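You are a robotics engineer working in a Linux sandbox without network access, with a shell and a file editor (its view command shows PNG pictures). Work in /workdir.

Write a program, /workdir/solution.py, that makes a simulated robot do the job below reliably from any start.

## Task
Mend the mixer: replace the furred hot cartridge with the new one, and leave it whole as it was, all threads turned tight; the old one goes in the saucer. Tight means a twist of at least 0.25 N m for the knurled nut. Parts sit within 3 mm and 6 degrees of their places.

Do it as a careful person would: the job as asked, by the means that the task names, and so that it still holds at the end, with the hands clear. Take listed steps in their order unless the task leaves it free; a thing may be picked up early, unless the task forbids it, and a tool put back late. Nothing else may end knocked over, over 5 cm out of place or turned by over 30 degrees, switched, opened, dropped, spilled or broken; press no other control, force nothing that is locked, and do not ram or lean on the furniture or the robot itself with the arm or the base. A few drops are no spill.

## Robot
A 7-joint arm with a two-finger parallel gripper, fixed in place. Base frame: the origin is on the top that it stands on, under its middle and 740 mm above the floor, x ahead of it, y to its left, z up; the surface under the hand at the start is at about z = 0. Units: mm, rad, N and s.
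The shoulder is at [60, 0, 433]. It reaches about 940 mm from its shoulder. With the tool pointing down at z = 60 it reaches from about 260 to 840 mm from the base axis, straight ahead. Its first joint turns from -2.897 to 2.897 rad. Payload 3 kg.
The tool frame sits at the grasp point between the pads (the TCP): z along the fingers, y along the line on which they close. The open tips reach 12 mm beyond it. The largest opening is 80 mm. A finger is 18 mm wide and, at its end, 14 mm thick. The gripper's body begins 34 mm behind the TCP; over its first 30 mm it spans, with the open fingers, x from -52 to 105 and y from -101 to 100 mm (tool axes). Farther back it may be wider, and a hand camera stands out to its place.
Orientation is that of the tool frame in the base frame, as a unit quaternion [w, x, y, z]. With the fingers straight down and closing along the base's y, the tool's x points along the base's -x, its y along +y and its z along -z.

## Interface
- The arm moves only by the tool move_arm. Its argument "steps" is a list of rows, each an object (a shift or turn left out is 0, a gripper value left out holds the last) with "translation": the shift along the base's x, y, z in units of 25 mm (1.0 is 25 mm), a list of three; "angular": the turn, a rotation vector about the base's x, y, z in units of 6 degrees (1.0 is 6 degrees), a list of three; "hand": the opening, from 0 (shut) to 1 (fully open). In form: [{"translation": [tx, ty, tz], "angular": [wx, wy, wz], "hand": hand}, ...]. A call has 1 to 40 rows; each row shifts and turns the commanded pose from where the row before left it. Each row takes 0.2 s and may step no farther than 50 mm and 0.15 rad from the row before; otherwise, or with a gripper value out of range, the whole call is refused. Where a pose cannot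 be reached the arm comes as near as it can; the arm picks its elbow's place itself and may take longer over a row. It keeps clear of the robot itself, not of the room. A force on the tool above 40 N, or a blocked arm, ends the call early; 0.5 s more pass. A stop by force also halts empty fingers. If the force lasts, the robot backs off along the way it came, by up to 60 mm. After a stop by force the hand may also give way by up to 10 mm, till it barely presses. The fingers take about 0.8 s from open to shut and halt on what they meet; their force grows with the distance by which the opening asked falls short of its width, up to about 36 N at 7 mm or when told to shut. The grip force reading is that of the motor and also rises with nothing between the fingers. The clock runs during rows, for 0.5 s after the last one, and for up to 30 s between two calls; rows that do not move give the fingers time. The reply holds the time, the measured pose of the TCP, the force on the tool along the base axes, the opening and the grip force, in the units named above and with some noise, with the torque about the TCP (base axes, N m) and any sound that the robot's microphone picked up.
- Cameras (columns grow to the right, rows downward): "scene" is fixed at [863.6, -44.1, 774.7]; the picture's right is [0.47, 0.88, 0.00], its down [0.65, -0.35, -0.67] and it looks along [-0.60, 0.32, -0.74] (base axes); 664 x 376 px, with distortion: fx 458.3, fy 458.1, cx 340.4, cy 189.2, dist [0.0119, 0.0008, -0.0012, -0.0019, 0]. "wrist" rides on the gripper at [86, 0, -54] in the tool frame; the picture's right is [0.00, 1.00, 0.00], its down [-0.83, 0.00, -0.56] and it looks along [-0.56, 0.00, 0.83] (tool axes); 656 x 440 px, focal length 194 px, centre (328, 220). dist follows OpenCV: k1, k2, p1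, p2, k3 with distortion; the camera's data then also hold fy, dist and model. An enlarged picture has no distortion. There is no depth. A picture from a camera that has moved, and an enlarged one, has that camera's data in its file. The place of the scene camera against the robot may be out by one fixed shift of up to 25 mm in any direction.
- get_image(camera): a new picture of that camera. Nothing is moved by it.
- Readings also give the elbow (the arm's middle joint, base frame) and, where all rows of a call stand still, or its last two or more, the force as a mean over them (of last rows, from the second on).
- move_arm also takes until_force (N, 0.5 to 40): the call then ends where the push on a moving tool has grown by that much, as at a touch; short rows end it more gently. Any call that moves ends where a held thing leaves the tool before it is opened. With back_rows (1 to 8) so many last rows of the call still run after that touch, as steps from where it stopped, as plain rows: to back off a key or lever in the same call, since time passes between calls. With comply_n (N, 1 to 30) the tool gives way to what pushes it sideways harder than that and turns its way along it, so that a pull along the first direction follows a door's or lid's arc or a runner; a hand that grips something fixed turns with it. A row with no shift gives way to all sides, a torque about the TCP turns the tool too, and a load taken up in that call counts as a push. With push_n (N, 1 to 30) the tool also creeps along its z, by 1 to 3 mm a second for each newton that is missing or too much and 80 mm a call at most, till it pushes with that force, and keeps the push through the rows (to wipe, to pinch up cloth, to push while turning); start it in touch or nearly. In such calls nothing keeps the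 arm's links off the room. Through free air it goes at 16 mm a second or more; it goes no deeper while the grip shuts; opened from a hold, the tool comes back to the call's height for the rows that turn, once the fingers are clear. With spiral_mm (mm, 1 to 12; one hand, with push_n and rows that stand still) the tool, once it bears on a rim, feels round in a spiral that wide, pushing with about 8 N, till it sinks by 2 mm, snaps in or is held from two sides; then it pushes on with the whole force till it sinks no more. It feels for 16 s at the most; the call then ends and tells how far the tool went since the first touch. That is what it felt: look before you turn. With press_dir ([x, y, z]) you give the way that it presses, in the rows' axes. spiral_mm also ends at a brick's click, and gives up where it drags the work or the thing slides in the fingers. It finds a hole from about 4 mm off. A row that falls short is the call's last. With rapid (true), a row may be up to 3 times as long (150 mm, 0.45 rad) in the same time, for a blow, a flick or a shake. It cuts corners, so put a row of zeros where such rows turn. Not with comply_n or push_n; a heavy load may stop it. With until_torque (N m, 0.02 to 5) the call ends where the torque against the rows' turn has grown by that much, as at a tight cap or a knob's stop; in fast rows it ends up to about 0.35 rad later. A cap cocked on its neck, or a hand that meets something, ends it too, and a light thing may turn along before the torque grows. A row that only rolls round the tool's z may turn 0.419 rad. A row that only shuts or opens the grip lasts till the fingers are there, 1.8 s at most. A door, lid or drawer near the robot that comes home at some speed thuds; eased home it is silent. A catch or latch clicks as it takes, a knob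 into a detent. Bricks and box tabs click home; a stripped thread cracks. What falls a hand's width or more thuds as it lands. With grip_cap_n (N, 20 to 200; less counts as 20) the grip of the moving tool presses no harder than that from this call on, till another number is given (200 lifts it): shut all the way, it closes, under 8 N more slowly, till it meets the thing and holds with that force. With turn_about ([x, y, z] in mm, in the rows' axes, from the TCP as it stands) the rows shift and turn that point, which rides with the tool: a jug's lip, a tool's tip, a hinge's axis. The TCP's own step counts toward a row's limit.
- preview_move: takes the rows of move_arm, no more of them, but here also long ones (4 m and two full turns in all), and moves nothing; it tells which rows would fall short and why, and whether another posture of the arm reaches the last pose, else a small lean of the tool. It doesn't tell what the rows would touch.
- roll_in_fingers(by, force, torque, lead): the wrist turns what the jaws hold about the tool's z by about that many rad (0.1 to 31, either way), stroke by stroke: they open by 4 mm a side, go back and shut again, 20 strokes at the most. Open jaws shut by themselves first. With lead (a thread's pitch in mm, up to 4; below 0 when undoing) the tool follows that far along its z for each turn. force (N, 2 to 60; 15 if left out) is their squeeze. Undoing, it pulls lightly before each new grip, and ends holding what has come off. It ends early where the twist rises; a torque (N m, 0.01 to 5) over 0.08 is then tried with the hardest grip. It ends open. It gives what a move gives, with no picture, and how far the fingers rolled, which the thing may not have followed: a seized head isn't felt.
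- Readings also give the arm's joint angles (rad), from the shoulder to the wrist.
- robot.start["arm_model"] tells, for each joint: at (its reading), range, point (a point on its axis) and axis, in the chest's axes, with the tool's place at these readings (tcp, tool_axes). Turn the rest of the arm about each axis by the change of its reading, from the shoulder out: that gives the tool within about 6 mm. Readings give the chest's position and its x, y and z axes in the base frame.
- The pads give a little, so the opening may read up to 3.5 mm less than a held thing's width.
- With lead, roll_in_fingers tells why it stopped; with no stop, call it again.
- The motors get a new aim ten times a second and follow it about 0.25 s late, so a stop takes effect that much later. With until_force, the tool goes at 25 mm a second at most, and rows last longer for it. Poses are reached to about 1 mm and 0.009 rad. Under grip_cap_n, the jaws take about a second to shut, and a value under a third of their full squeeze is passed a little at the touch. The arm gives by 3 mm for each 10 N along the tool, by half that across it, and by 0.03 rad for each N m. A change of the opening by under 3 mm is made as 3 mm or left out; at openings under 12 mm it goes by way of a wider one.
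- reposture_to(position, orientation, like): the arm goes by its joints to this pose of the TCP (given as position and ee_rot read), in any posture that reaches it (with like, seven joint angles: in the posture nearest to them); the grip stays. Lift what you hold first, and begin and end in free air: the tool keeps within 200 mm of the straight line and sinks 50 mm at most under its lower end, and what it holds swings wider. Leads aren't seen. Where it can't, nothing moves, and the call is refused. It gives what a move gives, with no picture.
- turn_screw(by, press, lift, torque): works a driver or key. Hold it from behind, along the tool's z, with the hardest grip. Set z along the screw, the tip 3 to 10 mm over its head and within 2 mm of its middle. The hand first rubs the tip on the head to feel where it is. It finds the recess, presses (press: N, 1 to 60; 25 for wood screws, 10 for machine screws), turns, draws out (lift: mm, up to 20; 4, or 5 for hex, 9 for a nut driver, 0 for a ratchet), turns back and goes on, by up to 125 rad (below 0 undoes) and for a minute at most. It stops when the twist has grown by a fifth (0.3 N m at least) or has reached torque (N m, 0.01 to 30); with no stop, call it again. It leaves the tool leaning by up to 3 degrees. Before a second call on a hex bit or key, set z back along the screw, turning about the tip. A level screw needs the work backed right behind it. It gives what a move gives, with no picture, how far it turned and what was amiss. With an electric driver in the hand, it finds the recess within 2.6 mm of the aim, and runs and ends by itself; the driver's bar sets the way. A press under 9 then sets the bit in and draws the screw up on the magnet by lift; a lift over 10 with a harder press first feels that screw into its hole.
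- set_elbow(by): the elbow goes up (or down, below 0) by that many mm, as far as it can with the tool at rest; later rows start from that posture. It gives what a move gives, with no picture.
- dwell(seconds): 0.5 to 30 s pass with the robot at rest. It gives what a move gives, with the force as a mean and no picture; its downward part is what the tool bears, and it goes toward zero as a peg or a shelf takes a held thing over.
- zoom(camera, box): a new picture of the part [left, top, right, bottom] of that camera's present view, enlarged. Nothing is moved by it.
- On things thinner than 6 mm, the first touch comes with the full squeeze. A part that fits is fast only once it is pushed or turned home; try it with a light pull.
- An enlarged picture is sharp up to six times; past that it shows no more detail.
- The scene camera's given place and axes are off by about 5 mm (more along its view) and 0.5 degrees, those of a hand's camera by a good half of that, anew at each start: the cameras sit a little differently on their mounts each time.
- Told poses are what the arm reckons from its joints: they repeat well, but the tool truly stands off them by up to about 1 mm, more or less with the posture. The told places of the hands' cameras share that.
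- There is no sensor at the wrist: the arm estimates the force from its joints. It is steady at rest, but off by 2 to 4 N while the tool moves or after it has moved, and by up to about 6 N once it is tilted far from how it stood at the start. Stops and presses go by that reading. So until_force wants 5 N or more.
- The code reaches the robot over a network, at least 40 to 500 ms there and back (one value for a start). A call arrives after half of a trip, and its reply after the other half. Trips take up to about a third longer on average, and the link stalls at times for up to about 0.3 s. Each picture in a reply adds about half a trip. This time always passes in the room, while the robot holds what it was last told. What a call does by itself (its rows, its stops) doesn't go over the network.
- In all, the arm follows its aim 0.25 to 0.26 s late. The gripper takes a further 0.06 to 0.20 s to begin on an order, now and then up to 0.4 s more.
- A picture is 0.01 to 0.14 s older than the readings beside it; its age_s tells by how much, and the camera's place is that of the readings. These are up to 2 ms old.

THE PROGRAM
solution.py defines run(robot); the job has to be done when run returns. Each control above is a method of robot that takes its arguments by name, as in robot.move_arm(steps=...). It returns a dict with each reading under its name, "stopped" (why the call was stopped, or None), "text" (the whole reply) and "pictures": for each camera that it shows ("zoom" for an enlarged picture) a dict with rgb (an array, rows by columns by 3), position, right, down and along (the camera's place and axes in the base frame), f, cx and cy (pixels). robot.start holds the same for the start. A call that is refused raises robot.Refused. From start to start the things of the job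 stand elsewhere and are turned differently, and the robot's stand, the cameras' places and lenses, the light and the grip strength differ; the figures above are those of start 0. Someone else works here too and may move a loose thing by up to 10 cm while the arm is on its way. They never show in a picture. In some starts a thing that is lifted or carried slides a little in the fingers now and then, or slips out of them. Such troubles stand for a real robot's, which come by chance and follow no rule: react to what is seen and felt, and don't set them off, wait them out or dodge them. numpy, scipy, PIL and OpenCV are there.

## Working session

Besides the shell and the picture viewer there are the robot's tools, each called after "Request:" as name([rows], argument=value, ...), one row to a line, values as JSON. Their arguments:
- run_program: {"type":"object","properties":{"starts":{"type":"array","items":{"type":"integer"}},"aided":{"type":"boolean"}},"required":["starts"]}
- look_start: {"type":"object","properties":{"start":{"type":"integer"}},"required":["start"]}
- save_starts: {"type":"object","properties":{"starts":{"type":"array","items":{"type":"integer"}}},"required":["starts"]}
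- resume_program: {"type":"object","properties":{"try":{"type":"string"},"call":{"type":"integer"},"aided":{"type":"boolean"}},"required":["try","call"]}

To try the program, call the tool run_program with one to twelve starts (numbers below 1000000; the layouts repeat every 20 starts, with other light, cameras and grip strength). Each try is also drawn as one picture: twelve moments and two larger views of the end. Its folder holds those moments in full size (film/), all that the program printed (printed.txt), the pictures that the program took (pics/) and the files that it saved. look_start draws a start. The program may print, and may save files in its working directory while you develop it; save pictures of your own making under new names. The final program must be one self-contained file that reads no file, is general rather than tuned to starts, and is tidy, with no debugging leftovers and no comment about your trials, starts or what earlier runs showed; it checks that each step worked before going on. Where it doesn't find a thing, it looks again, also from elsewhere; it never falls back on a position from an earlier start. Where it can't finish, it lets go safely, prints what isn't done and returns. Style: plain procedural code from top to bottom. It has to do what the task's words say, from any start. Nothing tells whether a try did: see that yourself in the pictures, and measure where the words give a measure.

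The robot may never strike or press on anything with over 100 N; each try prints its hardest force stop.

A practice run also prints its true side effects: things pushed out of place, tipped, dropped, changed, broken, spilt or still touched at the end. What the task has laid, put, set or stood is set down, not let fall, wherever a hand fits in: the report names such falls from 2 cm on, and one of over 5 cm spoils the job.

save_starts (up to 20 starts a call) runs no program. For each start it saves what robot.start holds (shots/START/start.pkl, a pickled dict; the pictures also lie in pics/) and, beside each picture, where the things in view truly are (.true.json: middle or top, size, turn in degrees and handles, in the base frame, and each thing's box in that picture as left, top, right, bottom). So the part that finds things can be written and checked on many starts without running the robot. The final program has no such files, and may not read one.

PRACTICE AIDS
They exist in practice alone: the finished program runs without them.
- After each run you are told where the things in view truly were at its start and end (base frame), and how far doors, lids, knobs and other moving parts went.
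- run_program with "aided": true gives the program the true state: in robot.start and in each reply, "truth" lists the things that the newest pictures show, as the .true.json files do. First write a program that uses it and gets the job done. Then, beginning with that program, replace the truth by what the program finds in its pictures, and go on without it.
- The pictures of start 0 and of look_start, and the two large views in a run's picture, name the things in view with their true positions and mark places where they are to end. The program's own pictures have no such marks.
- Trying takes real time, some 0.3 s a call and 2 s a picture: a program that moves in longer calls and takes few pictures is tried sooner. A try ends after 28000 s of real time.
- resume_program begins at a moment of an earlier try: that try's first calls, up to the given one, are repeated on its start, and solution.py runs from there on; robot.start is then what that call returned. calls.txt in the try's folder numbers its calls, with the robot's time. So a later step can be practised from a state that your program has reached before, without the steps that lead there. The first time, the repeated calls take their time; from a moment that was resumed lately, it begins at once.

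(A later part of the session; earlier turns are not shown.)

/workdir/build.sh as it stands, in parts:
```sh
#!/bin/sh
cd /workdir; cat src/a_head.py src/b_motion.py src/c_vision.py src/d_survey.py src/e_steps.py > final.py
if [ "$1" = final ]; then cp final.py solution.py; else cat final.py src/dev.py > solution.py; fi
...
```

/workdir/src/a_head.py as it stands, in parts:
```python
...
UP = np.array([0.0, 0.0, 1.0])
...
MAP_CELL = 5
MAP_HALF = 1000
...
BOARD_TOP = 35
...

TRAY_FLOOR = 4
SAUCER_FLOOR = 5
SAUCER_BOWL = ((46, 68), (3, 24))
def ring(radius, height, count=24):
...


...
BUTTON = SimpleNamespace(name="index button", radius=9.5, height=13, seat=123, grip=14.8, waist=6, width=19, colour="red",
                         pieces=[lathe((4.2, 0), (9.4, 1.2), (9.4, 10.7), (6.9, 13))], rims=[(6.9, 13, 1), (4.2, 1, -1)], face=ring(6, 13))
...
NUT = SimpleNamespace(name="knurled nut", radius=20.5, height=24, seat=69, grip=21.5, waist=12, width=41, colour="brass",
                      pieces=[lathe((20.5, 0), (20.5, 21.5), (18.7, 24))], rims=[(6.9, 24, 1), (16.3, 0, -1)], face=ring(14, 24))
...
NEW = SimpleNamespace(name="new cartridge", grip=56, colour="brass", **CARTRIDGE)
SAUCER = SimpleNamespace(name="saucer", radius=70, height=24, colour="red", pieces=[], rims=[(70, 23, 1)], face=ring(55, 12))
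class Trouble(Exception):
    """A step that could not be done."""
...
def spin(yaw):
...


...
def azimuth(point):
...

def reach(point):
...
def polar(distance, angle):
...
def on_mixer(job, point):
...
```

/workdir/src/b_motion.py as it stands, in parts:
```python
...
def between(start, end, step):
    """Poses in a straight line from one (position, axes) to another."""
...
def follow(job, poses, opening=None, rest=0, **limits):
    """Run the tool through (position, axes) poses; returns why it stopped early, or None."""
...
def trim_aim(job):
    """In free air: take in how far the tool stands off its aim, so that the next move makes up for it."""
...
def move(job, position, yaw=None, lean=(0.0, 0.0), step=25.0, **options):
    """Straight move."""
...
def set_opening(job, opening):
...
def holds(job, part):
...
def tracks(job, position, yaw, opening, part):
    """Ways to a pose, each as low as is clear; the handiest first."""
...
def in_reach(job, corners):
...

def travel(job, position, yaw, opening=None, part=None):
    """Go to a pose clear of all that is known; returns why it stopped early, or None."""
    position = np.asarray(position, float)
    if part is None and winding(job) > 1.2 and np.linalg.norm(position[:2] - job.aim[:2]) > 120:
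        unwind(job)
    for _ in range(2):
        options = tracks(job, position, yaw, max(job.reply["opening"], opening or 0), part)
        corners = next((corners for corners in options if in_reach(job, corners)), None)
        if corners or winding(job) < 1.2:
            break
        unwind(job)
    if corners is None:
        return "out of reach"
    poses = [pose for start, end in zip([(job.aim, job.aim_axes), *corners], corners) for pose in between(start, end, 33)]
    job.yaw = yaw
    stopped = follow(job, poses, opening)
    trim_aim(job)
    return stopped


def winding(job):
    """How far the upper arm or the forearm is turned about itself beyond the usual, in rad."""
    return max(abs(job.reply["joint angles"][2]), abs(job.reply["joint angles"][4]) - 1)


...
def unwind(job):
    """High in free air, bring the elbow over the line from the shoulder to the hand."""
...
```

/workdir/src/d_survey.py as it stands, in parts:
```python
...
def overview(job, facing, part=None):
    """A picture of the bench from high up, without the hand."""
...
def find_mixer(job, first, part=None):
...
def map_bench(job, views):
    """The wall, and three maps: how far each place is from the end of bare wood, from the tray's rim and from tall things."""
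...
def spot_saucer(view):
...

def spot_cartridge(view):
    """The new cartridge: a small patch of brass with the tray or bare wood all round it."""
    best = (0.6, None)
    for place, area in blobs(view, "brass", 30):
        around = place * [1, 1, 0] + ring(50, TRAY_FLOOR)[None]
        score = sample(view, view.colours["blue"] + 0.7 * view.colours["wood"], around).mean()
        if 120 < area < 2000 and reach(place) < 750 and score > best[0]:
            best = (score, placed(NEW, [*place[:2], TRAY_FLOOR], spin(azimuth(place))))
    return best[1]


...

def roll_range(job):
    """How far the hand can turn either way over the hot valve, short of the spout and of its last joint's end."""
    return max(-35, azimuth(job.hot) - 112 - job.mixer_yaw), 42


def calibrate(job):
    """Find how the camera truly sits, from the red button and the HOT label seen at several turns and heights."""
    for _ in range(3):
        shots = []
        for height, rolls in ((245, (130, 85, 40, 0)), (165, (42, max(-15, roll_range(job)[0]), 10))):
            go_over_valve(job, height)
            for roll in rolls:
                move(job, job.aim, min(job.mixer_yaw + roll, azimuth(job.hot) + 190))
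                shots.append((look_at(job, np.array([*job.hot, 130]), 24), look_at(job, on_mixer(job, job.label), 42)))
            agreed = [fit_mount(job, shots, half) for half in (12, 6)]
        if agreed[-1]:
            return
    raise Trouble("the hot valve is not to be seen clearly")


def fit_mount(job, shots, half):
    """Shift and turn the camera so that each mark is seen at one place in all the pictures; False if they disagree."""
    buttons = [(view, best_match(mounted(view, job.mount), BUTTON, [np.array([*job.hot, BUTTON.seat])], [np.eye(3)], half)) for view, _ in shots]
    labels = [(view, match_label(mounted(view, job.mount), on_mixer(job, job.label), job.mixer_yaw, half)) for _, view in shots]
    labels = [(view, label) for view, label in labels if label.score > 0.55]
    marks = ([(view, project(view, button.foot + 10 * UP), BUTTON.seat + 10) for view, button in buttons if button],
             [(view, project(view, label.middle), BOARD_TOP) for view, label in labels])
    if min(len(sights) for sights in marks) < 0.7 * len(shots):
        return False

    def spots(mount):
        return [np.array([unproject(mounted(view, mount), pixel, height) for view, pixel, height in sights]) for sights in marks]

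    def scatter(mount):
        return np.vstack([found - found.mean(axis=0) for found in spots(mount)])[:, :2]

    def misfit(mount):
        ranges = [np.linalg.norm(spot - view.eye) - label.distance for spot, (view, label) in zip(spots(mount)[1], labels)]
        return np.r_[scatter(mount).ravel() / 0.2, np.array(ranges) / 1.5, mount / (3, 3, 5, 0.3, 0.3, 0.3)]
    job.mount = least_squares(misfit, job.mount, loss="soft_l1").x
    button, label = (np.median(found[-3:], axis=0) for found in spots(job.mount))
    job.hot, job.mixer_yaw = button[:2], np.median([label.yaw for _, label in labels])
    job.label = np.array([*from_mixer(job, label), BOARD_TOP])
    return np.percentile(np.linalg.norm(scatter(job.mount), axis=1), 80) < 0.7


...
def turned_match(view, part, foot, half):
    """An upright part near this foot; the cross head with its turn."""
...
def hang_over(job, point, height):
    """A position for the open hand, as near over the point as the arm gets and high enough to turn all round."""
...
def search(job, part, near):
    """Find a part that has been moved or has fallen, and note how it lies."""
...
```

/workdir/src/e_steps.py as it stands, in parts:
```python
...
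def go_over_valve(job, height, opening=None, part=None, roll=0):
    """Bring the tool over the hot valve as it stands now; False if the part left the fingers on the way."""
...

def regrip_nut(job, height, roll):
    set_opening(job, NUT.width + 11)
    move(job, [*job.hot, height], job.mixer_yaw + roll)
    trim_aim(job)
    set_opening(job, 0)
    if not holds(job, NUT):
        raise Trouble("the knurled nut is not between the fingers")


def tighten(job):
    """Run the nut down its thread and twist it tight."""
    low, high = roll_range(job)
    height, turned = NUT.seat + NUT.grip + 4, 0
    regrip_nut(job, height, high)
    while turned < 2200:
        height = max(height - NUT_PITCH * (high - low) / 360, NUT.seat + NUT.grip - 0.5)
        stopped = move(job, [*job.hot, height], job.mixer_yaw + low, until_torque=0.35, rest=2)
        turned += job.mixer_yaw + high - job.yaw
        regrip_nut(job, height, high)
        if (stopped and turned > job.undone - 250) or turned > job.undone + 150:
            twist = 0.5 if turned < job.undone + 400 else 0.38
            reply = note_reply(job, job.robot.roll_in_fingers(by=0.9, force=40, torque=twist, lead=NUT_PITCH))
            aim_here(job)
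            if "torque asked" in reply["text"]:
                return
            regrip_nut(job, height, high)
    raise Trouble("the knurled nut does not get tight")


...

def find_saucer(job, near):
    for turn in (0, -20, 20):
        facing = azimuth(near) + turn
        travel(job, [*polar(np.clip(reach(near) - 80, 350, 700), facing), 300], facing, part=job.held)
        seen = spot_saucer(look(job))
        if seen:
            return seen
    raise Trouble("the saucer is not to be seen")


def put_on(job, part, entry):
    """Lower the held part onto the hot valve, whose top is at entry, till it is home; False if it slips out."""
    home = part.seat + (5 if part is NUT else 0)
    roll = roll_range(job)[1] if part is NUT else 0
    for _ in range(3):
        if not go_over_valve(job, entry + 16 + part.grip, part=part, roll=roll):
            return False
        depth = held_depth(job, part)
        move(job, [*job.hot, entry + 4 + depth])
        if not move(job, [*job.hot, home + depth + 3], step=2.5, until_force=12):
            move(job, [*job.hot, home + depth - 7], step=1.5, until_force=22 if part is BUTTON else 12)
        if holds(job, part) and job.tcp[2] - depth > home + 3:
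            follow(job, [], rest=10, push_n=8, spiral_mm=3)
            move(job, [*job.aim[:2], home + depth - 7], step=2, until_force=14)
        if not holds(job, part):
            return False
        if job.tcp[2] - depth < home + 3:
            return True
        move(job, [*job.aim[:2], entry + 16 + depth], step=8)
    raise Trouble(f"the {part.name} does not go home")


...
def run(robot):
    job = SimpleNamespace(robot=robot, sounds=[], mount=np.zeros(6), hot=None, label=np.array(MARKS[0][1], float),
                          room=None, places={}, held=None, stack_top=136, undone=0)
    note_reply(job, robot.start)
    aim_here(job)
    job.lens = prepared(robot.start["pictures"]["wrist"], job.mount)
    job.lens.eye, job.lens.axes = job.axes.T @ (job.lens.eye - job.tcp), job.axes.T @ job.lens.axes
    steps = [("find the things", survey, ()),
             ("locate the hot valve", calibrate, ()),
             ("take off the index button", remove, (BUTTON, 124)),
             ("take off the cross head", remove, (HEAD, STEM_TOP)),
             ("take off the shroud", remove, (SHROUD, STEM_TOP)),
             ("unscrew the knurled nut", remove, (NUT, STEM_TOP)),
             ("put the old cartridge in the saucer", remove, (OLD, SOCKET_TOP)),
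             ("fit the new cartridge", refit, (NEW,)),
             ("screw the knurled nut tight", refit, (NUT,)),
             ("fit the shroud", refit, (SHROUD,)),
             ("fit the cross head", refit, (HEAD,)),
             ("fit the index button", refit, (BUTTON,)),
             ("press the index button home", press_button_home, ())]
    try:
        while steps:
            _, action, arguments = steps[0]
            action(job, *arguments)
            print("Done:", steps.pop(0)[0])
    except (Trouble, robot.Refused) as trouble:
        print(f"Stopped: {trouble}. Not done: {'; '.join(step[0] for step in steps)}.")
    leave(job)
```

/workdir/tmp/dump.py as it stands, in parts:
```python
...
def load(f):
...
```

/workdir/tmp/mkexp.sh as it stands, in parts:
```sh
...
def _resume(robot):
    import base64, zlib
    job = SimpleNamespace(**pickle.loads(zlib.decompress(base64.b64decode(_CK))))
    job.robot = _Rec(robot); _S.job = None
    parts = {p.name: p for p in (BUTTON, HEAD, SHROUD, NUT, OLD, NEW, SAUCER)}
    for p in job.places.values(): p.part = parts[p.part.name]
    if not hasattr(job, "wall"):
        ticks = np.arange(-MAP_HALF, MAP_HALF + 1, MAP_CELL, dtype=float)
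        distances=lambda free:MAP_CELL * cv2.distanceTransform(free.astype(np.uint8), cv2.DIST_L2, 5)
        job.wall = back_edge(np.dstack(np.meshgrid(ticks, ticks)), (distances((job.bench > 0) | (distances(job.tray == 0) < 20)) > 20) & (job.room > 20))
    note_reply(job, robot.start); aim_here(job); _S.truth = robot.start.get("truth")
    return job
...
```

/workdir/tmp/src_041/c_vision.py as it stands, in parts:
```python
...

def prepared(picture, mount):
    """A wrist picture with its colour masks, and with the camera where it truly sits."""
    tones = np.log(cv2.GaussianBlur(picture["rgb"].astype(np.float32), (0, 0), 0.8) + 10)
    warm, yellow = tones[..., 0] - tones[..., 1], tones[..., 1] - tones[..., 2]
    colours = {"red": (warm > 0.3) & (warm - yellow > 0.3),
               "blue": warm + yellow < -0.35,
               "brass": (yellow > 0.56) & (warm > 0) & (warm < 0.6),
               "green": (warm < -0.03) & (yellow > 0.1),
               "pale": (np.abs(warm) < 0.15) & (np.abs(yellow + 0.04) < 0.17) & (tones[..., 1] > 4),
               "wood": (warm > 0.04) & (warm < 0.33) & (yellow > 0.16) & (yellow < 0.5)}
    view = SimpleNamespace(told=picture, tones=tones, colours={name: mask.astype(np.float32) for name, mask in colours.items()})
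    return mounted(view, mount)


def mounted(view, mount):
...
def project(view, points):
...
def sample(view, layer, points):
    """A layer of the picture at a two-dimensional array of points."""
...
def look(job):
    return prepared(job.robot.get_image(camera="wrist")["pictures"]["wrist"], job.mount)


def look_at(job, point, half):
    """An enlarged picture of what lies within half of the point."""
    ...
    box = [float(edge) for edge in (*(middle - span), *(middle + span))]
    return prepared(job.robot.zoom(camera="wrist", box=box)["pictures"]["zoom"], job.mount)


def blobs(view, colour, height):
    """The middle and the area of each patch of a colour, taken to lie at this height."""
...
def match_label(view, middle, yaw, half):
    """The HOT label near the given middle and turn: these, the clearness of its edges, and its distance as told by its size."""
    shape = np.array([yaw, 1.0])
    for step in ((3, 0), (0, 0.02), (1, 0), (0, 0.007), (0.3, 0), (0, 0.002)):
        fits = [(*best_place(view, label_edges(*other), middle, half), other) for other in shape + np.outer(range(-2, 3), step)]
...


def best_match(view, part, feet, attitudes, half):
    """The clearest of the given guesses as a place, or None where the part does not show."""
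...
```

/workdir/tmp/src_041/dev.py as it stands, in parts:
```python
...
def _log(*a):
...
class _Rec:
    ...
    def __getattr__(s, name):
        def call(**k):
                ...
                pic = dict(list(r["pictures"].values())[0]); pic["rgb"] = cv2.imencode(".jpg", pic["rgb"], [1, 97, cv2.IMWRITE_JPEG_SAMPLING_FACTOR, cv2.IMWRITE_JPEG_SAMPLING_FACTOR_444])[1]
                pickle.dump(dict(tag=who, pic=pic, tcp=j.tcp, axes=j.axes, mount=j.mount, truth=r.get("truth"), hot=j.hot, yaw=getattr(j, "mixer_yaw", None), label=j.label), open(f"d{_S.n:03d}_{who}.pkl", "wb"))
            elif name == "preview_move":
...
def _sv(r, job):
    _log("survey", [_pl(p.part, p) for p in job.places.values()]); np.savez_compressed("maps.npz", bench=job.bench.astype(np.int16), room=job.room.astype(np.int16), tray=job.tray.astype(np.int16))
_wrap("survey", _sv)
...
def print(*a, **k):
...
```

```bash
cd /workdir; cp -r src tmp/src_048; python - <<'E'
import re
def sub(f,a,b,n=1):
    s=open(f).read();assert s.count(a)>=1,(f,a)
    if n==1:assert s.count(a)==1,(f,a,s.count(a))
    open(f,'w').write(s.replace(a,b))
H,M,V,S,E=['src/'+x for x in('a_head.py','b_motion.py','c_vision.py','d_survey.py','e_steps.py')]
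sub(H,"TRAY_FLOOR = 4\n","WOOD_HUES = (0.164, 0.27)\nTRAY_FLOOR = 4\n")
sub(V,'''def prepared(picture, mount):
    """A wrist picture with its colour masks, and with the camera where it truly sits."""
    tones = np.log(cv2.GaussianBlur(picture["rgb"].astype(np.float32), (0, 0), 0.8) + 10)
    warm, yellow = tones[..., 0] - tones[..., 1], tones[..., 1] - tones[..., 2]
''','''def tones_of(picture):
    return np.log(cv2.GaussianBlur(picture["rgb"].astype(np.float32), (0, 0), 0.8) + 10)


def colour_cast(picture):
    """How far the light and the camera shift red against green and green against blue, judged by the bench's wood."""
    hues, wood = -np.diff(tones_of(picture)).reshape(-1, 2), WOOD_HUES
    for spread in (0.15, 0.1, 0.07):
        wood = np.median(np.vstack([wood, hues[np.linalg.norm(hues - wood, axis=1) < spread]]), axis=0)
    return wood - WOOD_HUES


def prepared(job, picture):
    """A wrist picture with its colour masks, and with the camera where it truly sits."""
    tones = tones_of(picture)
    warm, yellow = np.moveaxis(-np.diff(tones) - job.cast, -1, 0)
''')
sub(V,"    return mounted(view, mount)\n","    return mounted(view, job.mount)\n")
sub(V,'prepared(job.robot.get_image(camera="wrist")["pictures"]["wrist"], job.mount)','prepared(job, job.robot.get_image(camera="wrist")["pictures"]["wrist"])')
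sub(V,'prepared(job.robot.zoom(camera="wrist", box=box)["pictures"]["zoom"], job.mount)','prepared(job, job.robot.zoom(camera="wrist", box=box)["pictures"]["zoom"])')
sub(V,"((3, 0), (0, 0.02), (1, 0), (0, 0.007), (0.3, 0), (0, 0.002))","((3, 0), (0, 0.025), (1, 0), (0, 0.008), (0.3, 0), (0, 0.002))")
sub(E,'''    job.lens = prepared(robot.start["pictures"]["wrist"], job.mount)
''','''    job.cast = colour_cast(robot.start["pictures"]["wrist"])
    job.lens = prepared(job, robot.start["pictures"]["wrist"])
''')
s=open(S).read()
a=s.index("def spot_cartridge(view):");b=s.index("def roll_range(job):")
s=s[:a]+'''def spot_cartridge(job, view):
    """The new cartridge: a small patch of brass on the tray or on bare wood that has its outline when enlarged."""
    patches = []
    for place, area in blobs(view, "brass", 30):
        foot = np.array([*place[:2], TRAY_FLOOR])
        ground = sample(view, view.colours["blue"] + 0.7 * view.colours["wood"], foot + ring(50, 0)[None]).mean()
        if 30 < area < 2000 and reach(place) < 750 and ground > 0.5:
            patches.append((ground + min(area, 300) / 1000, foot))
    for _, foot in sorted(patches, key=lambda found: -found[0])[:2]:
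        place = turned_match(look_at(job, foot + 30 * UP, 60), NEW, foot, 20)
        if place:
            return place
    return None


def survey(job):
    """Find the mixer and what shows of the saucer and the new cartridge, and map the bench."""
    move(job, [*job.aim[:2], max(job.aim[2], 400)])
    if azimuth(job.tcp) > 90:
        unwind(job)
    find_mixer(job, azimuth(job.tcp))
    views = []
    for turn in (-40, 0, 40, 80, -80):
        if len(views) < 3 or len(job.places) < 2:
            views.append(overview(job, azimuth(job.hot) + turn))
            for place in (spot_saucer(views[-1]), NEW.name not in job.places and spot_cartridge(job, views[-1])):
                if place:
                    job.places.setdefault(place.part.name, place)
    map_bench(job, views)


def find_saucer(job, near):
    for turn in (0, -20, 20, -45, 45):
        position = hang_over(job, polar(reach(near) - 80, azimuth(near) + turn), 300)
        travel(job, position, azimuth(position), part=job.held)
        seen = spot_saucer(look(job))
        if seen:
            return seen
    raise Trouble("the saucer is not to be seen")


def find_missing(job):
    """Look from nearer by for what did not show from high up."""
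    if SAUCER.name not in job.places:
        job.places[SAUCER.name] = find_saucer(job, on_mixer(job, (150, 0, 0)))
    if NEW.name not in job.places:
        cell = np.unravel_index(np.argmax(job.tray), job.tray.shape)
        search(job, NEW, np.array(cell[::-1]) * MAP_CELL - MAP_HALF if job.tray.any() else job.hot)


'''+s[b:]
a=s.index("def calibrate(job):");b=s.index("    def spots(mount):")
s=s[:a]+'''def calibrate(job):
    """Find how the camera truly sits, from the red button and the HOT label seen at several turns and heights."""
    for _ in range(3):
        shots = []
        for height, rolls in ((245, (130, 85, 40, 0)), (165, (42, max(-15, roll_range(job)[0]), 10))):
            go_over_valve(job, height)
            for roll in rolls:
                move(job, job.aim, min(job.mixer_yaw + roll, azimuth(job.hot) + 190))
                shots.append((look_at(job, np.array([*job.hot, 130]), 27), look_at(job, on_mixer(job, job.label), 44)))
            agreed = [fit_mount(job, shots, half) for half in (16, 8)]
        if agreed[-1]:
            return
    raise Trouble("the hot valve is not to be seen clearly")


def fit_mount(job, shots, half):
    """Shift and turn the camera so that each mark is seen at one place in all the pictures; False if they disagree."""
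    labels = [(view, match_label(mounted(view, job.mount), on_mixer(job, job.label), job.mixer_yaw, half)) for _, view in shots]
    labels = [(view, label) for view, label in labels if label.score > 0.55]
    if len(labels) < 2:
        return False
    job.mount[2] += np.median([np.linalg.norm(label.middle - view.eye) - label.distance for view, label in labels])
    buttons = [(view, best_match(mounted(view, job.mount), BUTTON, [np.array([*job.hot, BUTTON.seat])], [np.eye(3)], half)) for view, _ in shots]
    marks = ([(view, project(view, button.foot + 10 * UP), BUTTON.seat + 10) for view, button in buttons if button],
             [(view, project(view, label.middle), BOARD_TOP) for view, label in labels])
    if len(marks[0]) < 2:
        return False

'''+s[b:]
s=s.replace("    return np.percentile(np.linalg.norm(scatter(job.mount), axis=1), 80) < 0.7\n","    return min(map(len, marks)) > 0.7 * len(shots) and np.percentile(np.linalg.norm(scatter(job.mount), axis=1), 80) < 0.7\n")
open(S,'w').write(s)
s=open(E).read()
a=s.index("def find_saucer(job, near):");b=s.index("def put_on(job")
s=s[:a]+s[b:]
s=s.replace('''    steps = [("find the things", survey, ()),
             ("locate the hot valve", calibrate, ()),
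''','''    steps = [("find the mixer", survey, ()),
             ("locate the hot valve", calibrate, ()),
             ("find the saucer and the new cartridge", find_missing, ()),
''')
a=s.index("def regrip_nut(job");b=s.index("def tighten(job")
s=s[:a]+'''def regrip_nut(job, height, roll):
    """Take the nut anew at this turn of the hand; by way of a look from above if it is missed or the arm has wound itself up."""
    for attempt in range(3):
        set_opening(job, NUT.width + 11)
        if attempt or winding(job) > 1.2:
            move(job, [*job.aim[:2], 170], max(job.yaw, job.mixer_yaw), step=10)
            go_over_valve(job, 170)
            move(job, [*job.hot, height], step=10, until_force=10)
        move(job, [*job.hot, height], job.mixer_yaw + roll)
        trim_aim(job)
        set_opening(job, 0)
        if holds(job, NUT):
            return
    raise Trouble("the knurled nut is not between the fingers")


'''+s[b:]
open(E,'w').write(s)
s=open(M).read()
a=s.index("def travel(job");b=s.index("def winding(job")
s=s[:a]+'''def take_track(job, position, yaw, opening, part):
    options = tracks(job, position, yaw, max(job.reply["opening"], opening or 0), part)
    corners = next((corners for corners in options if in_reach(job, corners)), None)
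    if corners is None:
        return "out of reach"
    poses = [pose for start, end in zip([(job.aim, job.aim_axes), *corners], corners) for pose in between(start, end, 33)]
    job.yaw = yaw
    stopped = follow(job, poses, opening)
    trim_aim(job)
    return stopped


def travel(job, position, yaw, opening=None, part=None):
    """Go to a pose clear of all that is known, with the elbow up; returns why it stopped early, or None."""
    position = np.asarray(position, float)
    if part is None and winding(job) > 1.2 and np.linalg.norm(position[:2] - job.aim[:2]) > 120:
        unwind(job)
    stopped = take_track(job, position, yaw, opening, part)
    if (stopped == "out of reach" and winding(job) > 1.2) or (part is None and abs(job.reply["joint angles"][2]) > 1.3):
        unwind(job)
        stopped = take_track(job, position, yaw, opening, part)
    return stopped


'''+s[b:]
open(M,'w').write(s)
E
cat build.sh; grep -n "prepared(" src/*.py tmp/v.py | grep -v aided; ./build.sh
cat > tmp/t24.py <<'E'
exec(open('/workdir/tmp/v.py').read())
rng=np.random.default_rng(0)
for run in ('048_start256','048_start258','048_start252'):
    fs=sorted(glob.glob(f'/workdir/runs/{run}/d*calibrate.pkl'))[:14];ds=[load(f) for f in fs]
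    for trial in range(4):
        err=np.zeros(3) if trial==0 else np.array([*rng.normal(0,4,2),rng.choice([-1,1])*(9 if run[-1]!='6' else 3)])
        job=SimpleNamespace(mount=np.zeros(6),cast=np.zeros(2),hot=ds[0]['hot'],mixer_yaw=ds[0]['yaw'],label=np.array([0,-41,35.]))
        vs=[]
        for d in ds:
            p=dict(d['pic']);p['position']=np.array(p['position'])-np.array([p['right'],p['down'],p['along']]).T@err;vs.append(prepared(job,p))
        l=match_label(vs[7],on_mixer(job,job.label),job.mixer_yaw,16);job.hot=(l.middle-spin(l.yaw)@job.label)[:2]
        shots=list(zip(vs[::2],vs[1::2]));t=time.time()
        r=[fit_mount(job,shots[:4],h) for h in (16,8)]+[fit_mount(job,shots,h) for h in (16,8)]
        print(run,err.round(1),[bool(x) for x in r],(job.mount-[*err,0,0,0]).round(2),job.hot.round(2),round(time.time()-t,1))
E
python tmp/t24.py
```

```text
#!/bin/sh
cd /workdir; cat src/a_head.py src/b_motion.py src/c_vision.py src/d_survey.py src/e_steps.py > final.py
if [ "$1" = final ]; then cp final.py solution.py; else cat final.py src/dev.py > solution.py; fi
python -m py_compile solution.py && wc -l final.py
src/c_vision.py:17:def prepared(job, picture):
src/c_vision.py:55:    return prepared(job, job.robot.get_image(camera="wrist")["pictures"]["wrist"])
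src/c_vision.py:67:    return prepared(job, job.robot.zoom(camera="wrist", box=box)["pictures"]["zoom"])
src/e_steps.py:476:    job.lens = prepared(job, robot.start["pictures"]["wrist"])
1445 final.py
048_start256 [0. 0. 0.] [True, True, True, True] [-2.84 -2.69 10.57  0.03  0.08  0.12] [509.51 168.81] 11.7
048_start256 [ 0.5 -0.5 -3. ] [True, True, True, True] [-2.83 -2.63 10.58  0.04  0.09  0.11] [509.52 168.84] 11.2
048_start256 [ 0.4 -2.1 -3. ] [True, True, True, True] [-2.85 -2.62 10.59  0.04  0.09  0.11] [509.57 168.88] 10.2
048_start256 [1.4 5.2 3. ] [True, True, True, True] [-2.87 -2.68 10.52  0.03  0.09  0.11] [509.53 168.84] 10.7
048_start258 [0. 0. 0.] [True, True, True, True] [ 1.79  1.76 -1.03 -0.21  0.38  0.05] [294.59 260.38] 9.1
048_start258 [-2.8 -5.1  9. ] [True, True, True, True] [ 1.95  1.64 -1.18 -0.24  0.33  0.09] [294.62 260.4 ] 7.9
048_start258 [-2.5  0.2 -9. ] [True, True, True, True] [ 1.9   1.68 -1.09 -0.24  0.35  0.09] [294.66 260.37] 8.0
048_start258 [-0.9 -5.   9. ] [True, True, True, True] [ 1.82  1.72 -1.13 -0.23  0.37  0.07] [294.67 260.39] 6.8
048_start252 [0. 0. 0.] [True, True, True, True] [-2.23  2.39 -4.25 -0.1  -0.04  0.12] [440.37 239.1 ] 6.7
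048_start252 [-2.9 -2.2 -9. ] [True, True, True, True] [-2.23  2.3  -4.37 -0.12 -0.03  0.14] [440.44 239.02] 7.0
048_start252 [1.6 4.2 9. ] [True, True, True, True] [-2.35  2.25 -4.46 -0.14 -0.    0.11] [440.47 239.08] 7.4
048_start252 [-0.5  5.5 -9. ] [False, True, True, True] [-2.26  2.32 -4.32 -0.12 -0.03  0.14] [440.47 239.  ] 6.3
```

```bash
cd /workdir; python - <<'E'
def sub(f,a,b):
    s=open(f).read();assert s.count(a)==1,(f,a,s.count(a));open(f,'w').write(s.replace(a,b))
sub('src/d_survey.py',"if job.tray.any() else job.hot)","if job.tray.any() else on_mixer(job, (0, -130, 0)))")
sub('src/dev.py',"mount=j.mount, truth","mount=j.mount, cast=j.cast, truth")
sub('src/dev.py','_log("survey", [','_log("cast", np.round(job.cast, 2)); _log("survey", [')
sub('tmp/mkexp.sh','    if not hasattr(job, "wall"):','    job.cast = getattr(job, "cast", np.zeros(2))\n    if not hasattr(job, "wall"):')
open('tmp/v.py','a').write("def prep(d):return prepared(SimpleNamespace(mount=d['mount'],cast=d.get('cast',np.zeros(2))),d['pic'])\n")
E
./build.sh; cat >> solution.py <<'E'
def remove(job, *a):
    raise Trouble("short")
E
```

```text
1445 final.py
```

Request:
run_program(starts=[256,260,280,269,289,264,265,266,267,268,270,271], aided=true)

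```text
start 256: the program ran to its end; ended at 72 s after 54 calls; force stops 0; side effects: none; picture: runs/049_start256/film.png
truly, at the start (base frame, mm): spare mixer tap middle [569.0, 220.0, 124.0], turned 23.0 degrees; new cartridge middle [289.0, 251.0, 34.0], turned 12.0 degrees; chrome shroud middle [510.0, 169.0, 79.0], turned 23.0 degrees; cross head middle [510.0, 169.0, 112.0], turned 23.0 degrees; chrome shroud middle [648.0, 227.0, 79.0], turned 23.0 degrees; cross head middle [648.0, 227.0, 112.0], turned 23.0 degrees; hot index button middle [510.0, 169.0, 129.0], turned 23.0 degrees; cold index button middle [648.0, 227.0, 129.0], turned 23.0 degrees; mixer scrap top [803.0, 216.0, 5.0], turned 0.0 degrees; blue parts tray middle [236.0, 260.0, 5.0], turned 12.0 degrees; mixer tap leaflet middle [644.0, 489.0, 133.0], turned -5.0 degrees
truly, at the end (base frame, mm): spare mixer tap middle [569.0, 220.0, 124.0], turned 23.0 degrees; new cartridge middle [289.0, 251.0, 34.0], turned 12.0 degrees; chrome shroud middle [510.0, 169.0, 79.0], turned 23.0 degrees; cross head middle [510.0, 169.0, 112.0], turned 23.0 degrees; chrome shroud middle [648.0, 227.0, 79.0], turned 23.0 degrees; cross head middle [648.0, 227.0, 112.0], turned 23.0 degrees; hot index button middle [510.0, 169.0, 129.0], turned 23.0 degrees; cold index button middle [648.0, 227.0, 129.0], turned 23.0 degrees; mixer scrap top [803.0, 216.0, 5.0], turned 0.0 degrees; mixer tap leaflet middle [644.0, 489.0, 133.0], turned -5.0 degrees; blue parts tray middle [236.0, 260.0, 5.0], turned 12.0 degrees; saucer middle [803.0, 216.0, 12.0], turned 0.0 degrees
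Stopped: short. Not done: take off the index button; take off the cross head; take off the shroud; unscrew the knurled nut; put the old cartridge in the saucer; fit the new cartridge; screw the knurled nut tight; fit the shroud; fit the cross head; fit the index button; press the index button home.

start 260: the program ran to its end; ended at 67 s after 48 calls; force stops 0; side effects: none; picture: runs/049_start260/film.png
truly, at the start (base frame, mm): spare mixer tap middle [376.0, 273.0, 124.0], turned -30.0 degrees; new cartridge middle [113.0, 259.0, 34.0], turned 0.0 degrees; chrome shroud middle [299.0, 290.0, 79.0], turned -30.0 degrees; cross head middle [299.0, 290.0, 112.0], turned -30.0 degrees; chrome shroud middle [429.0, 215.0, 79.0], turned -30.0 degrees; cross head middle [429.0, 215.0, 112.0], turned -30.0 degrees; hot index button middle [299.0, 290.0, 129.0], turned -30.0 degrees; cold index button middle [429.0, 215.0, 129.0], turned -30.0 degrees; mixer scrap top [622.0, 277.0, 5.0], turned -2.0 degrees
truly, at the end (base frame, mm): spare mixer tap middle [376.0, 273.0, 124.0], turned -30.0 degrees; new cartridge middle [113.0, 259.0, 34.0], turned 0.0 degrees; chrome shroud middle [299.0, 290.0, 79.0], turned -30.0 degrees; cross head middle [299.0, 290.0, 112.0], turned -30.0 degrees; chrome shroud middle [429.0, 215.0, 79.0], turned -30.0 degrees; cross head middle [429.0, 215.0, 112.0], turned -30.0 degrees; hot index button middle [299.0, 290.0, 129.0], turned -30.0 degrees; cold index button middle [429.0, 215.0, 129.0], turned -30.0 degrees; mixer scrap top [622.0, 277.0, 5.0], turned -2.0 degrees; mixer tap leaflet middle [302.0, 542.0, 133.0], turned 2.0 degrees; blue parts tray middle [63.0, 279.0, 5.0], turned 0.0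 degrees; saucer middle [622.0, 277.0, 12.0], turned -2.0 degrees
Stopped: short. Not done: take off the index button; take off the cross head; take off the shroud; unscrew the knurled nut; put the old cartridge in the saucer; fit the new cartridge; screw the knurled nut tight; fit the shroud; fit the cross head; fit the index button; press the index button home.

start 280: the program ran to its end; ended at 66 s after 48 calls; force stops 0; side effects: none; picture: runs/049_start280/film.png
truly, at the start (base frame, mm): spare mixer tap middle [376.0, 273.0, 124.0], turned -30.0 degrees; new cartridge middle [113.0, 259.0, 34.0], turned 0.0 degrees; chrome shroud middle [299.0, 290.0, 79.0], turned -30.0 degrees; cross head middle [299.0, 290.0, 112.0], turned -30.0 degrees; chrome shroud middle [429.0, 215.0, 79.0], turned -30.0 degrees; cross head middle [429.0, 215.0, 112.0], turned -30.0 degrees; hot index button middle [299.0, 290.0, 129.0], turned -30.0 degrees; cold index button middle [429.0, 215.0, 129.0], turned -30.0 degrees; mixer scrap top [622.0, 277.0, 5.0], turned -2.0 degrees; mixer tap leaflet middle [302.0, 542.0, 133.0], turned 2.0 degrees; saucer middle [622.0, 277.0, 12.0], turned -2.0 degrees; blue parts tray middle [63.0, 279.0, 5.0], turned 0.0 degrees
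truly, at the end (base frame, mm): spare mixer tap middle [376.0, 273.0, 124.0], turned -30.0 degrees; new cartridge middle [113.0, 259.0, 34.0], turned 0.0 degrees; chrome shroud middle [299.0, 290.0, 79.0], turned -30.0 degrees; cross head middle [299.0, 290.0, 112.0], turned -30.0 degrees; chrome shroud middle [429.0, 215.0, 79.0], turned -30.0 degrees; cross head middle [429.0, 215.0, 112.0], turned -30.0 degrees; hot index button middle [299.0, 290.0, 129.0], turned -30.0 degrees; cold index button middle [429.0, 215.0, 129.0], turned -30.0 degrees; mixer scrap top [622.0, 277.0, 5.0], turned -2.0 degrees; mixer tap leaflet middle [302.0, 542.0, 133.0], turned 2.0 degrees; blue parts tray middle [63.0, 279.0, 5.0], turned 0.0 degrees; saucer middle [622.0, 277.0, 12.0], turned -2.0 degrees
Stopped: short. Not done: take off the index button; take off the cross head; take off the shroud; unscrew the knurled nut; put the old cartridge in the saucer; fit the new cartridge; screw the knurled nut tight; fit the shroud; fit the cross head; fit the index button; press the index button home.

start 269: the program ran to its end; ended at 121 s after 77 calls; force stops 0; side effects: none; picture: runs/049_start269/film.png
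truly, at the start (base frame, mm): spare mixer tap middle [404.0, 139.0, 124.0], turned -38.0 degrees; chrome shroud middle [330.0, 166.0, 79.0], turned -38.0 degrees; cross head middle [330.0, 166.0, 112.0], turned -38.0 degrees; chrome shroud middle [448.0, 74.0, 79.0], turned -38.0 degrees; cross head middle [448.0, 74.0, 112.0], turned -38.0 degrees; hot index button middle [330.0, 166.0, 129.0], turned -38.0 degrees; cold index button middle [448.0, 74.0, 129.0], turned -38.0 degrees; mixer scrap top [708.0, 293.0, 5.0], turned -17.0 degrees; saucer middle [708.0, 293.0, 12.0], turned -17.0 degrees
truly, at the end (base frame, mm): spare mixer tap middle [404.0, 139.0, 124.0], turned -38.0 degrees; chrome shroud middle [330.0, 166.0, 79.0], turned -38.0 degrees; cross head middle [330.0, 166.0, 112.0], turned -38.0 degrees; chrome shroud middle [448.0, 74.0, 79.0], turned -38.0 degrees; cross head middle [448.0, 74.0, 112.0], turned -38.0 degrees; hot index button middle [330.0, 166.0, 129.0], turned -38.0 degrees; cold index button middle [448.0, 74.0, 129.0], turned -38.0 degrees; mixer scrap top [708.0, 293.0, 5.0], turned -17.0 degrees; blue parts tray middle [92.0, 267.0, 5.0], turned 5.0 degrees; mixer tap leaflet middle [278.0, 543.0, 133.0], turned -5.0 degrees
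Stopped: short. Not done: take off the index button; take off the cross head; take off the shroud; unscrew the knurled nut; put the old cartridge in the saucer; fit the new cartridge; screw the knurled nut tight; fit the shroud; fit the cross head; fit the index button; press the index button home.

start 289: the program ran to its end; ended at 73 s after 51 calls; force stops 0; side effects: none; picture: runs/049_start289/film.png
truly, at the start (base frame, mm): spare mixer tap middle [404.0, 139.0, 124.0], turned -38.0 degrees; new cartridge middle [144.0, 251.0, 34.0], turned 5.0 degrees; chrome shroud middle [330.0, 166.0, 79.0], turned -38.0 degrees; cross head middle [330.0, 166.0, 112.0], turned -38.0 degrees; chrome shroud middle [448.0, 74.0, 79.0], turned -38.0 degrees; cross head middle [448.0, 74.0, 112.0], turned -38.0 degrees; hot index button middle [330.0, 166.0, 129.0], turned -38.0 degrees; cold index button middle [448.0, 74.0, 129.0], turned -38.0 degrees; mixer scrap top [708.0, 293.0, 5.0], turned -17.0 degrees
truly, at the end (base frame, mm): spare mixer tap middle [404.0, 139.0, 124.0], turned -38.0 degrees; new cartridge middle [144.0, 251.0, 34.0], turned 5.0 degrees; chrome shroud middle [330.0, 166.0, 79.0], turned -38.0 degrees; cross head middle [330.0, 166.0, 112.0], turned -38.0 degrees; chrome shroud middle [448.0, 74.0, 79.0], turned -38.0 degrees; cross head middle [448.0, 74.0, 112.0], turned -38.0 degrees; hot index button middle [330.0, 166.0, 129.0], turned -38.0 degrees; cold index button middle [448.0, 74.0, 129.0], turned -38.0 degrees; mixer scrap top [708.0, 293.0, 5.0], turned -17.0 degrees; blue parts tray middle [92.0, 267.0, 5.0], turned 5.0 degrees; mixer tap leaflet middle [278.0, 543.0, 133.0], turned -5.0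 degrees
Stopped: short. Not done: take off the index button; take off the cross head; take off the shroud; unscrew the knurled nut; put the old cartridge in the saucer; fit the new cartridge; screw the knurled nut tight; fit the shroud; fit the cross head; fit the index button; press the index button home.

start 264: the program ran to its end; ended at 62 s after 50 calls; force stops 0; side effects: none; picture: runs/049_start264/film.png
truly, at the start (base frame, mm): spare mixer tap middle [88.0, 565.0, 124.0], turned 81.0 degrees; new cartridge middle [-85.0, 336.0, 34.0], turned 39.0 degrees; chrome shroud middle [100.0, 487.0, 79.0], turned 81.0 degrees; cross head middle [100.0, 487.0, 112.0], turned 81.0 degrees; chrome shroud middle [124.0, 635.0, 79.0], turned 81.0 degrees; cross head middle [124.0, 635.0, 112.0], turned 81.0 degrees; hot index button middle [100.0, 487.0, 129.0], turned 81.0 degrees; cold index button middle [124.0, 635.0, 129.0], turned 81.0 degrees; mixer scrap top [263.0, 791.0, 5.0], turned 20.0 degrees; blue parts tray middle [-136.0, 321.0, 5.0], turned 39.0 degrees; mixer tap leaflet middle [-138.0, 719.0, 133.0], turned 42.0 degrees
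truly, at the end (base frame, mm): spare mixer tap middle [88.0, 565.0, 124.0], turned 81.0 degrees; new cartridge middle [-85.0, 336.0, 34.0], turned 39.0 degrees; chrome shroud middle [100.0, 487.0, 79.0], turned 81.0 degrees; cross head middle [100.0, 487.0, 112.0], turned 81.0 degrees; chrome shroud middle [124.0, 635.0, 79.0], turned 81.0 degrees; cross head middle [124.0, 635.0, 112.0], turned 81.0 degrees; hot index button middle [100.0, 487.0, 129.0], turned 81.0 degrees; cold index button middle [124.0, 635.0, 129.0], turned 81.0 degrees; mixer scrap top [263.0, 791.0, 5.0], turned 20.0 degrees; mixer tap leaflet middle [-138.0, 719.0, 133.0], turned 42.0 degrees; blue parts tray middle [-136.0, 321.0, 5.0], turned 39.0 degrees
Stopped: short. Not done: take off the index button; take off the cross head; take off the shroud; unscrew the knurled nut; put the old cartridge in the saucer; fit the new cartridge; screw the knurled nut tight; fit the shroud; fit the cross head; fit the index button; press the index button home.

start 265: the program ran to its end; ended at 71 s after 48 calls; force stops 0; side effects: none; picture: runs/049_start265/film.png
truly, at the start (base frame, mm): spare mixer tap middle [473.0, 341.0, 124.0], turned -15.0 degrees; new cartridge middle [190.0, 283.0, 34.0], turned -10.0 degrees; chrome shroud middle [394.0, 337.0, 79.0], turned -15.0 degrees; cross head middle [394.0, 337.0, 112.0], turned -15.0 degrees; chrome shroud middle [539.0, 298.0, 79.0], turned -15.0 degrees; cross head middle [539.0, 298.0, 112.0], turned -15.0 degrees; hot index button middle [394.0, 337.0, 129.0], turned -15.0 degrees; cold index button middle [539.0, 298.0, 129.0], turned -15.0 degrees; mixer scrap top [749.0, 281.0, 5.0], turned 36.0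 degrees; blue parts tray middle [144.0, 311.0, 5.0], turned -10.0 degrees; mixer tap leaflet middle [411.0, 583.0, 133.0], turned 2.0 degrees
truly, at the end (base frame, mm): spare mixer tap middle [473.0, 341.0, 124.0], turned -15.0 degrees; new cartridge middle [190.0, 283.0, 34.0], turned -10.0 degrees; chrome shroud middle [394.0, 337.0, 79.0], turned -15.0 degrees; cross head middle [394.0, 337.0, 112.0], turned -15.0 degrees; chrome shroud middle [539.0, 298.0, 79.0], turned -15.0 degrees; cross head middle [539.0, 298.0, 112.0], turned -15.0 degrees; hot index button middle [394.0, 337.0, 129.0], turned -15.0 degrees; cold index button middle [539.0, 298.0, 129.0], turned -15.0 degrees; mixer scrap top [749.0, 281.0, 5.0], turned 36.0 degrees; mixer tap leaflet middle [411.0, 583.0, 133.0], turned 2.0 degrees; blue parts tray middle [144.0, 311.0, 5.0], turned -10.0 degrees
Stopped: short. Not done: take off the index button; take off the cross head; take off the shroud; unscrew the knurled nut; put the old cartridge in the saucer; fit the new cartridge; screw the knurled nut tight; fit the shroud; fit the cross head; fit the index button; press the index button home.

start 266: the program ran to its end; ended at 67 s after 48 calls; force stops 0; side effects: none; picture: runs/049_start266/film.png
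truly, at the start (base frame, mm): spare mixer tap middle [549.0, 132.0, 124.0], turned 9.0 degrees; new cartridge middle [252.0, 258.0, 34.0], turned 2.0 degrees; chrome shroud middle [478.0, 97.0, 79.0], turned 9.0 degrees; cross head middle [478.0, 97.0, 112.0], turned 9.0 degrees; chrome shroud middle [627.0, 120.0, 79.0], turned 9.0 degrees; cross head middle [627.0, 120.0, 112.0], turned 9.0 degrees; hot index button middle [478.0, 97.0, 129.0], turned 9.0 degrees; cold index button middle [627.0, 120.0, 129.0], turned 9.0 degrees; mixer scrap top [779.0, 233.0, 5.0], turned -9.0 degrees
truly, at the end (base frame, mm): spare mixer tap middle [549.0, 132.0, 124.0], turned 9.0 degrees; new cartridge middle [252.0, 258.0, 34.0], turned 2.0 degrees; chrome shroud middle [478.0, 97.0, 79.0], turned 9.0 degrees; cross head middle [478.0, 97.0, 112.0], turned 9.0 degrees; chrome shroud middle [627.0, 120.0, 79.0], turned 9.0 degrees; cross head middle [627.0, 120.0, 112.0], turned 9.0 degrees; hot index button middle [478.0, 97.0, 129.0], turned 9.0 degrees; cold index button middle [627.0, 120.0, 129.0], turned 9.0 degrees; mixer scrap top [779.0, 233.0, 5.0], turned -9.0 degrees; saucer middle [779.0, 233.0, 12.0], turned -9.0 degrees; blue parts tray middle [201.0, 276.0, 5.0], turned 2.0 degrees
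Stopped: short. Not done: take off the index button; take off the cross head; take off the shroud; unscrew the knurled nut; put the old cartridge in the saucer; fit the new cartridge; screw the knurled nut tight; fit the shroud; fit the cross head; fit the index button; press the index button home.

start 267: the program ran to its end; ended at 71 s after 54 calls; force stops 0; side effects: none; picture: runs/049_start267/film.png
truly, at the start (base frame, mm): spare mixer tap middle [196.0, 355.0, 124.0], turned 52.0 degrees; new cartridge middle [-98.0, 270.0, 34.0], turned 51.0 degrees; chrome shroud middle [169.0, 282.0, 79.0], turned 52.0 degrees; cross head middle [169.0, 282.0, 112.0], turned 52.0 degrees; chrome shroud middle [261.0, 400.0, 79.0], turned 52.0 degrees; cross head middle [261.0, 400.0, 112.0], turned 52.0 degrees; hot index button middle [169.0, 282.0, 129.0], turned 52.0 degrees; cold index button middle [261.0, 400.0, 129.0], turned 52.0 degrees; mixer scrap top [289.0, 618.0, 5.0], turned 21.0 degrees; mixer tap leaflet middle [-53.0, 672.0, 133.0], turned 52.0 degrees; blue parts tray middle [-145.0, 244.0, 5.0], turned 51.0 degrees; saucer middle [289.0, 618.0, 12.0], turned 21.0 degrees
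truly, at the end (base frame, mm): spare mixer tap middle [196.0, 355.0, 124.0], turned 52.0 degrees; new cartridge middle [-98.0, 270.0, 34.0], turned 51.0 degrees; chrome shroud middle [169.0, 282.0, 79.0], turned 52.0 degrees; cross head middle [169.0, 282.0, 112.0], turned 52.0 degrees; chrome shroud middle [261.0, 400.0, 79.0], turned 52.0 degrees; cross head middle [261.0, 400.0, 112.0], turned 52.0 degrees; hot index button middle [169.0, 282.0, 129.0], turned 52.0 degrees; cold index button middle [261.0, 400.0, 129.0], turned 52.0 degrees; mixer scrap top [289.0, 618.0, 5.0], turned 21.0 degrees; blue parts tray middle [-145.0, 244.0, 5.0], turned 51.0 degrees
Stopped: short. Not done: take off the index button; take off the cross head; take off the shroud; unscrew the knurled nut; put the old cartridge in the saucer; fit the new cartridge; screw the knurled nut tight; fit the shroud; fit the cross head; fit the index button; press the index button home.

start 268: the program ran to its end; ended at 69 s after 48 calls; force stops 0; side effects: none; picture: runs/049_start268/film.png
truly, at the start (base frame, mm): spare mixer tap middle [586.0, 196.0, 124.0], turned -27.0 degrees; new cartridge middle [281.0, 315.0, 34.0], turned 10.0 degrees; chrome shroud middle [508.0, 208.0, 79.0], turned -27.0 degrees; cross head middle [508.0, 208.0, 112.0], turned -27.0 degrees; chrome shroud middle [643.0, 141.0, 79.0], turned -27.0 degrees; cross head middle [643.0, 141.0, 112.0], turned -27.0 degrees; hot index button middle [508.0, 208.0, 129.0], turned -27.0 degrees; cold index button middle [643.0, 141.0, 129.0], turned -27.0 degrees; mixer scrap top [843.0, 350.0, 5.0], turned 26.0 degrees; blue parts tray middle [228.0, 326.0, 5.0], turned 10.0 degrees
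truly, at the end (base frame, mm): spare mixer tap middle [586.0, 196.0, 124.0], turned -27.0 degrees; new cartridge middle [281.0, 315.0, 34.0], turned 10.0 degrees; chrome shroud middle [508.0, 208.0, 79.0], turned -27.0 degrees; cross head middle [508.0, 208.0, 112.0], turned -27.0 degrees; chrome shroud middle [643.0, 141.0, 79.0], turned -27.0 degrees; cross head middle [643.0, 141.0, 112.0], turned -27.0 degrees; hot index button middle [508.0, 208.0, 129.0], turned -27.0 degrees; cold index button middle [643.0, 141.0, 129.0], turned -27.0 degrees; mixer scrap top [843.0, 350.0, 5.0], turned 26.0 degrees; blue parts tray middle [228.0, 326.0, 5.0], turned 10.0 degrees; mixer tap leaflet middle [503.0, 604.0, 133.0], turned 0.0 degrees
Stopped: short. Not done: take off the index button; take off the cross head; take off the shroud; unscrew the knurled nut; put the old cartridge in the saucer; fit the new cartridge; screw the knurled nut tight; fit the shroud; fit the cross head; fit the index button; press the index button home.

start 270: the program ran to its end; ended at 72 s after 50 calls; force stops 0; side effects: none; picture: runs/049_start270/film.png
truly, at the start (base frame, mm): spare mixer tap middle [252.0, 483.0, 124.0], turned 46.0 degrees; new cartridge middle [-13.0, 347.0, 34.0], turned 57.0 degrees; chrome shroud middle [217.0, 413.0, 79.0], turned 46.0 degrees; cross head middle [217.0, 413.0, 112.0], turned 46.0 degrees; chrome shroud middle [322.0, 520.0, 79.0], turned 46.0 degrees; cross head middle [322.0, 520.0, 112.0], turned 46.0 degrees; hot index button middle [217.0, 413.0, 129.0], turned 46.0 degrees; cold index button middle [322.0, 520.0, 129.0], turned 46.0 degrees; mixer scrap top [337.0, 709.0, 5.0], turned 44.0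 degrees; blue parts tray middle [-57.0, 316.0, 5.0], turned 57.0 degrees
truly, at the end (base frame, mm): spare mixer tap middle [252.0, 483.0, 124.0], turned 46.0 degrees; new cartridge middle [-13.0, 347.0, 34.0], turned 57.0 degrees; chrome shroud middle [217.0, 413.0, 79.0], turned 46.0 degrees; cross head middle [217.0, 413.0, 112.0], turned 46.0 degrees; chrome shroud middle [322.0, 520.0, 79.0], turned 46.0 degrees; cross head middle [322.0, 520.0, 112.0], turned 46.0 degrees; hot index button middle [217.0, 413.0, 129.0], turned 46.0 degrees; cold index button middle [322.0, 520.0, 129.0], turned 46.0 degrees; mixer scrap top [337.0, 709.0, 5.0], turned 44.0 degrees; blue parts tray middle [-57.0, 316.0, 5.0], turned 57.0 degrees; saucer middle [337.0, 709.0, 12.0], turned 44.0 degrees
Stopped: short. Not done: take off the index button; take off the cross head; take off the shroud; unscrew the knurled nut; put the old cartridge in the saucer; fit the new cartridge; screw the knurled nut tight; fit the shroud; fit the cross head; fit the index button; press the index button home.

start 271: the program ran to its end; ended at 61 s after 48 calls; force stops 0; side effects: none; picture: runs/049_start271/film.png
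truly, at the start (base frame, mm): spare mixer tap middle [540.0, -122.0, 124.0], turned -51.0 degrees; new cartridge middle [313.0, 16.0, 34.0], turned -50.0 degrees; chrome shroud middle [475.0, -78.0, 79.0], turned -51.0 degrees; cross head middle [475.0, -78.0, 112.0], turned -51.0 degrees; chrome shroud middle [569.0, -195.0, 79.0], turned -51.0 degrees; cross head middle [569.0, -195.0, 112.0], turned -51.0 degrees; hot index button middle [475.0, -78.0, 129.0], turned -51.0 degrees; cold index button middle [569.0, -195.0, 129.0], turned -51.0 degrees; mixer scrap top [738.0, -261.0, 5.0], turned -53.0 degrees; mixer tap leaflet middle [649.0, 95.0, 133.0], turned -49.0 degrees; blue parts tray middle [296.0, 67.0, 5.0], turned -50.0 degrees
truly, at the end (base frame, mm): spare mixer tap middle [540.0, -122.0, 124.0], turned -51.0 degrees; new cartridge middle [313.0, 16.0, 34.0], turned -50.0 degrees; chrome shroud middle [475.0, -78.0, 79.0], turned -51.0 degrees; cross head middle [475.0, -78.0, 112.0], turned -51.0 degrees; chrome shroud middle [569.0, -195.0, 79.0], turned -51.0 degrees; cross head middle [569.0, -195.0, 112.0], turned -51.0 degrees; hot index button middle [475.0, -78.0, 129.0], turned -51.0 degrees; cold index button middle [569.0, -195.0, 129.0], turned -51.0 degrees; mixer scrap top [738.0, -261.0, 5.0], turned -53.0 degrees; mixer tap leaflet middle [649.0, 95.0, 133.0], turned -49.0 degrees; blue parts tray middle [296.0, 67.0, 5.0], turned -50.0 degrees; saucer middle [738.0, -261.0, 12.0], turned -53.0 degrees
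Stopped: short. Not done: take off the index button; take off the cross head; take off the shroud; unscrew the knurled nut; put the old cartridge in the saucer; fit the new cartridge; screw the knurled nut tight; fit the shroud; fit the cross head; fit the index button; press the index button home.
```

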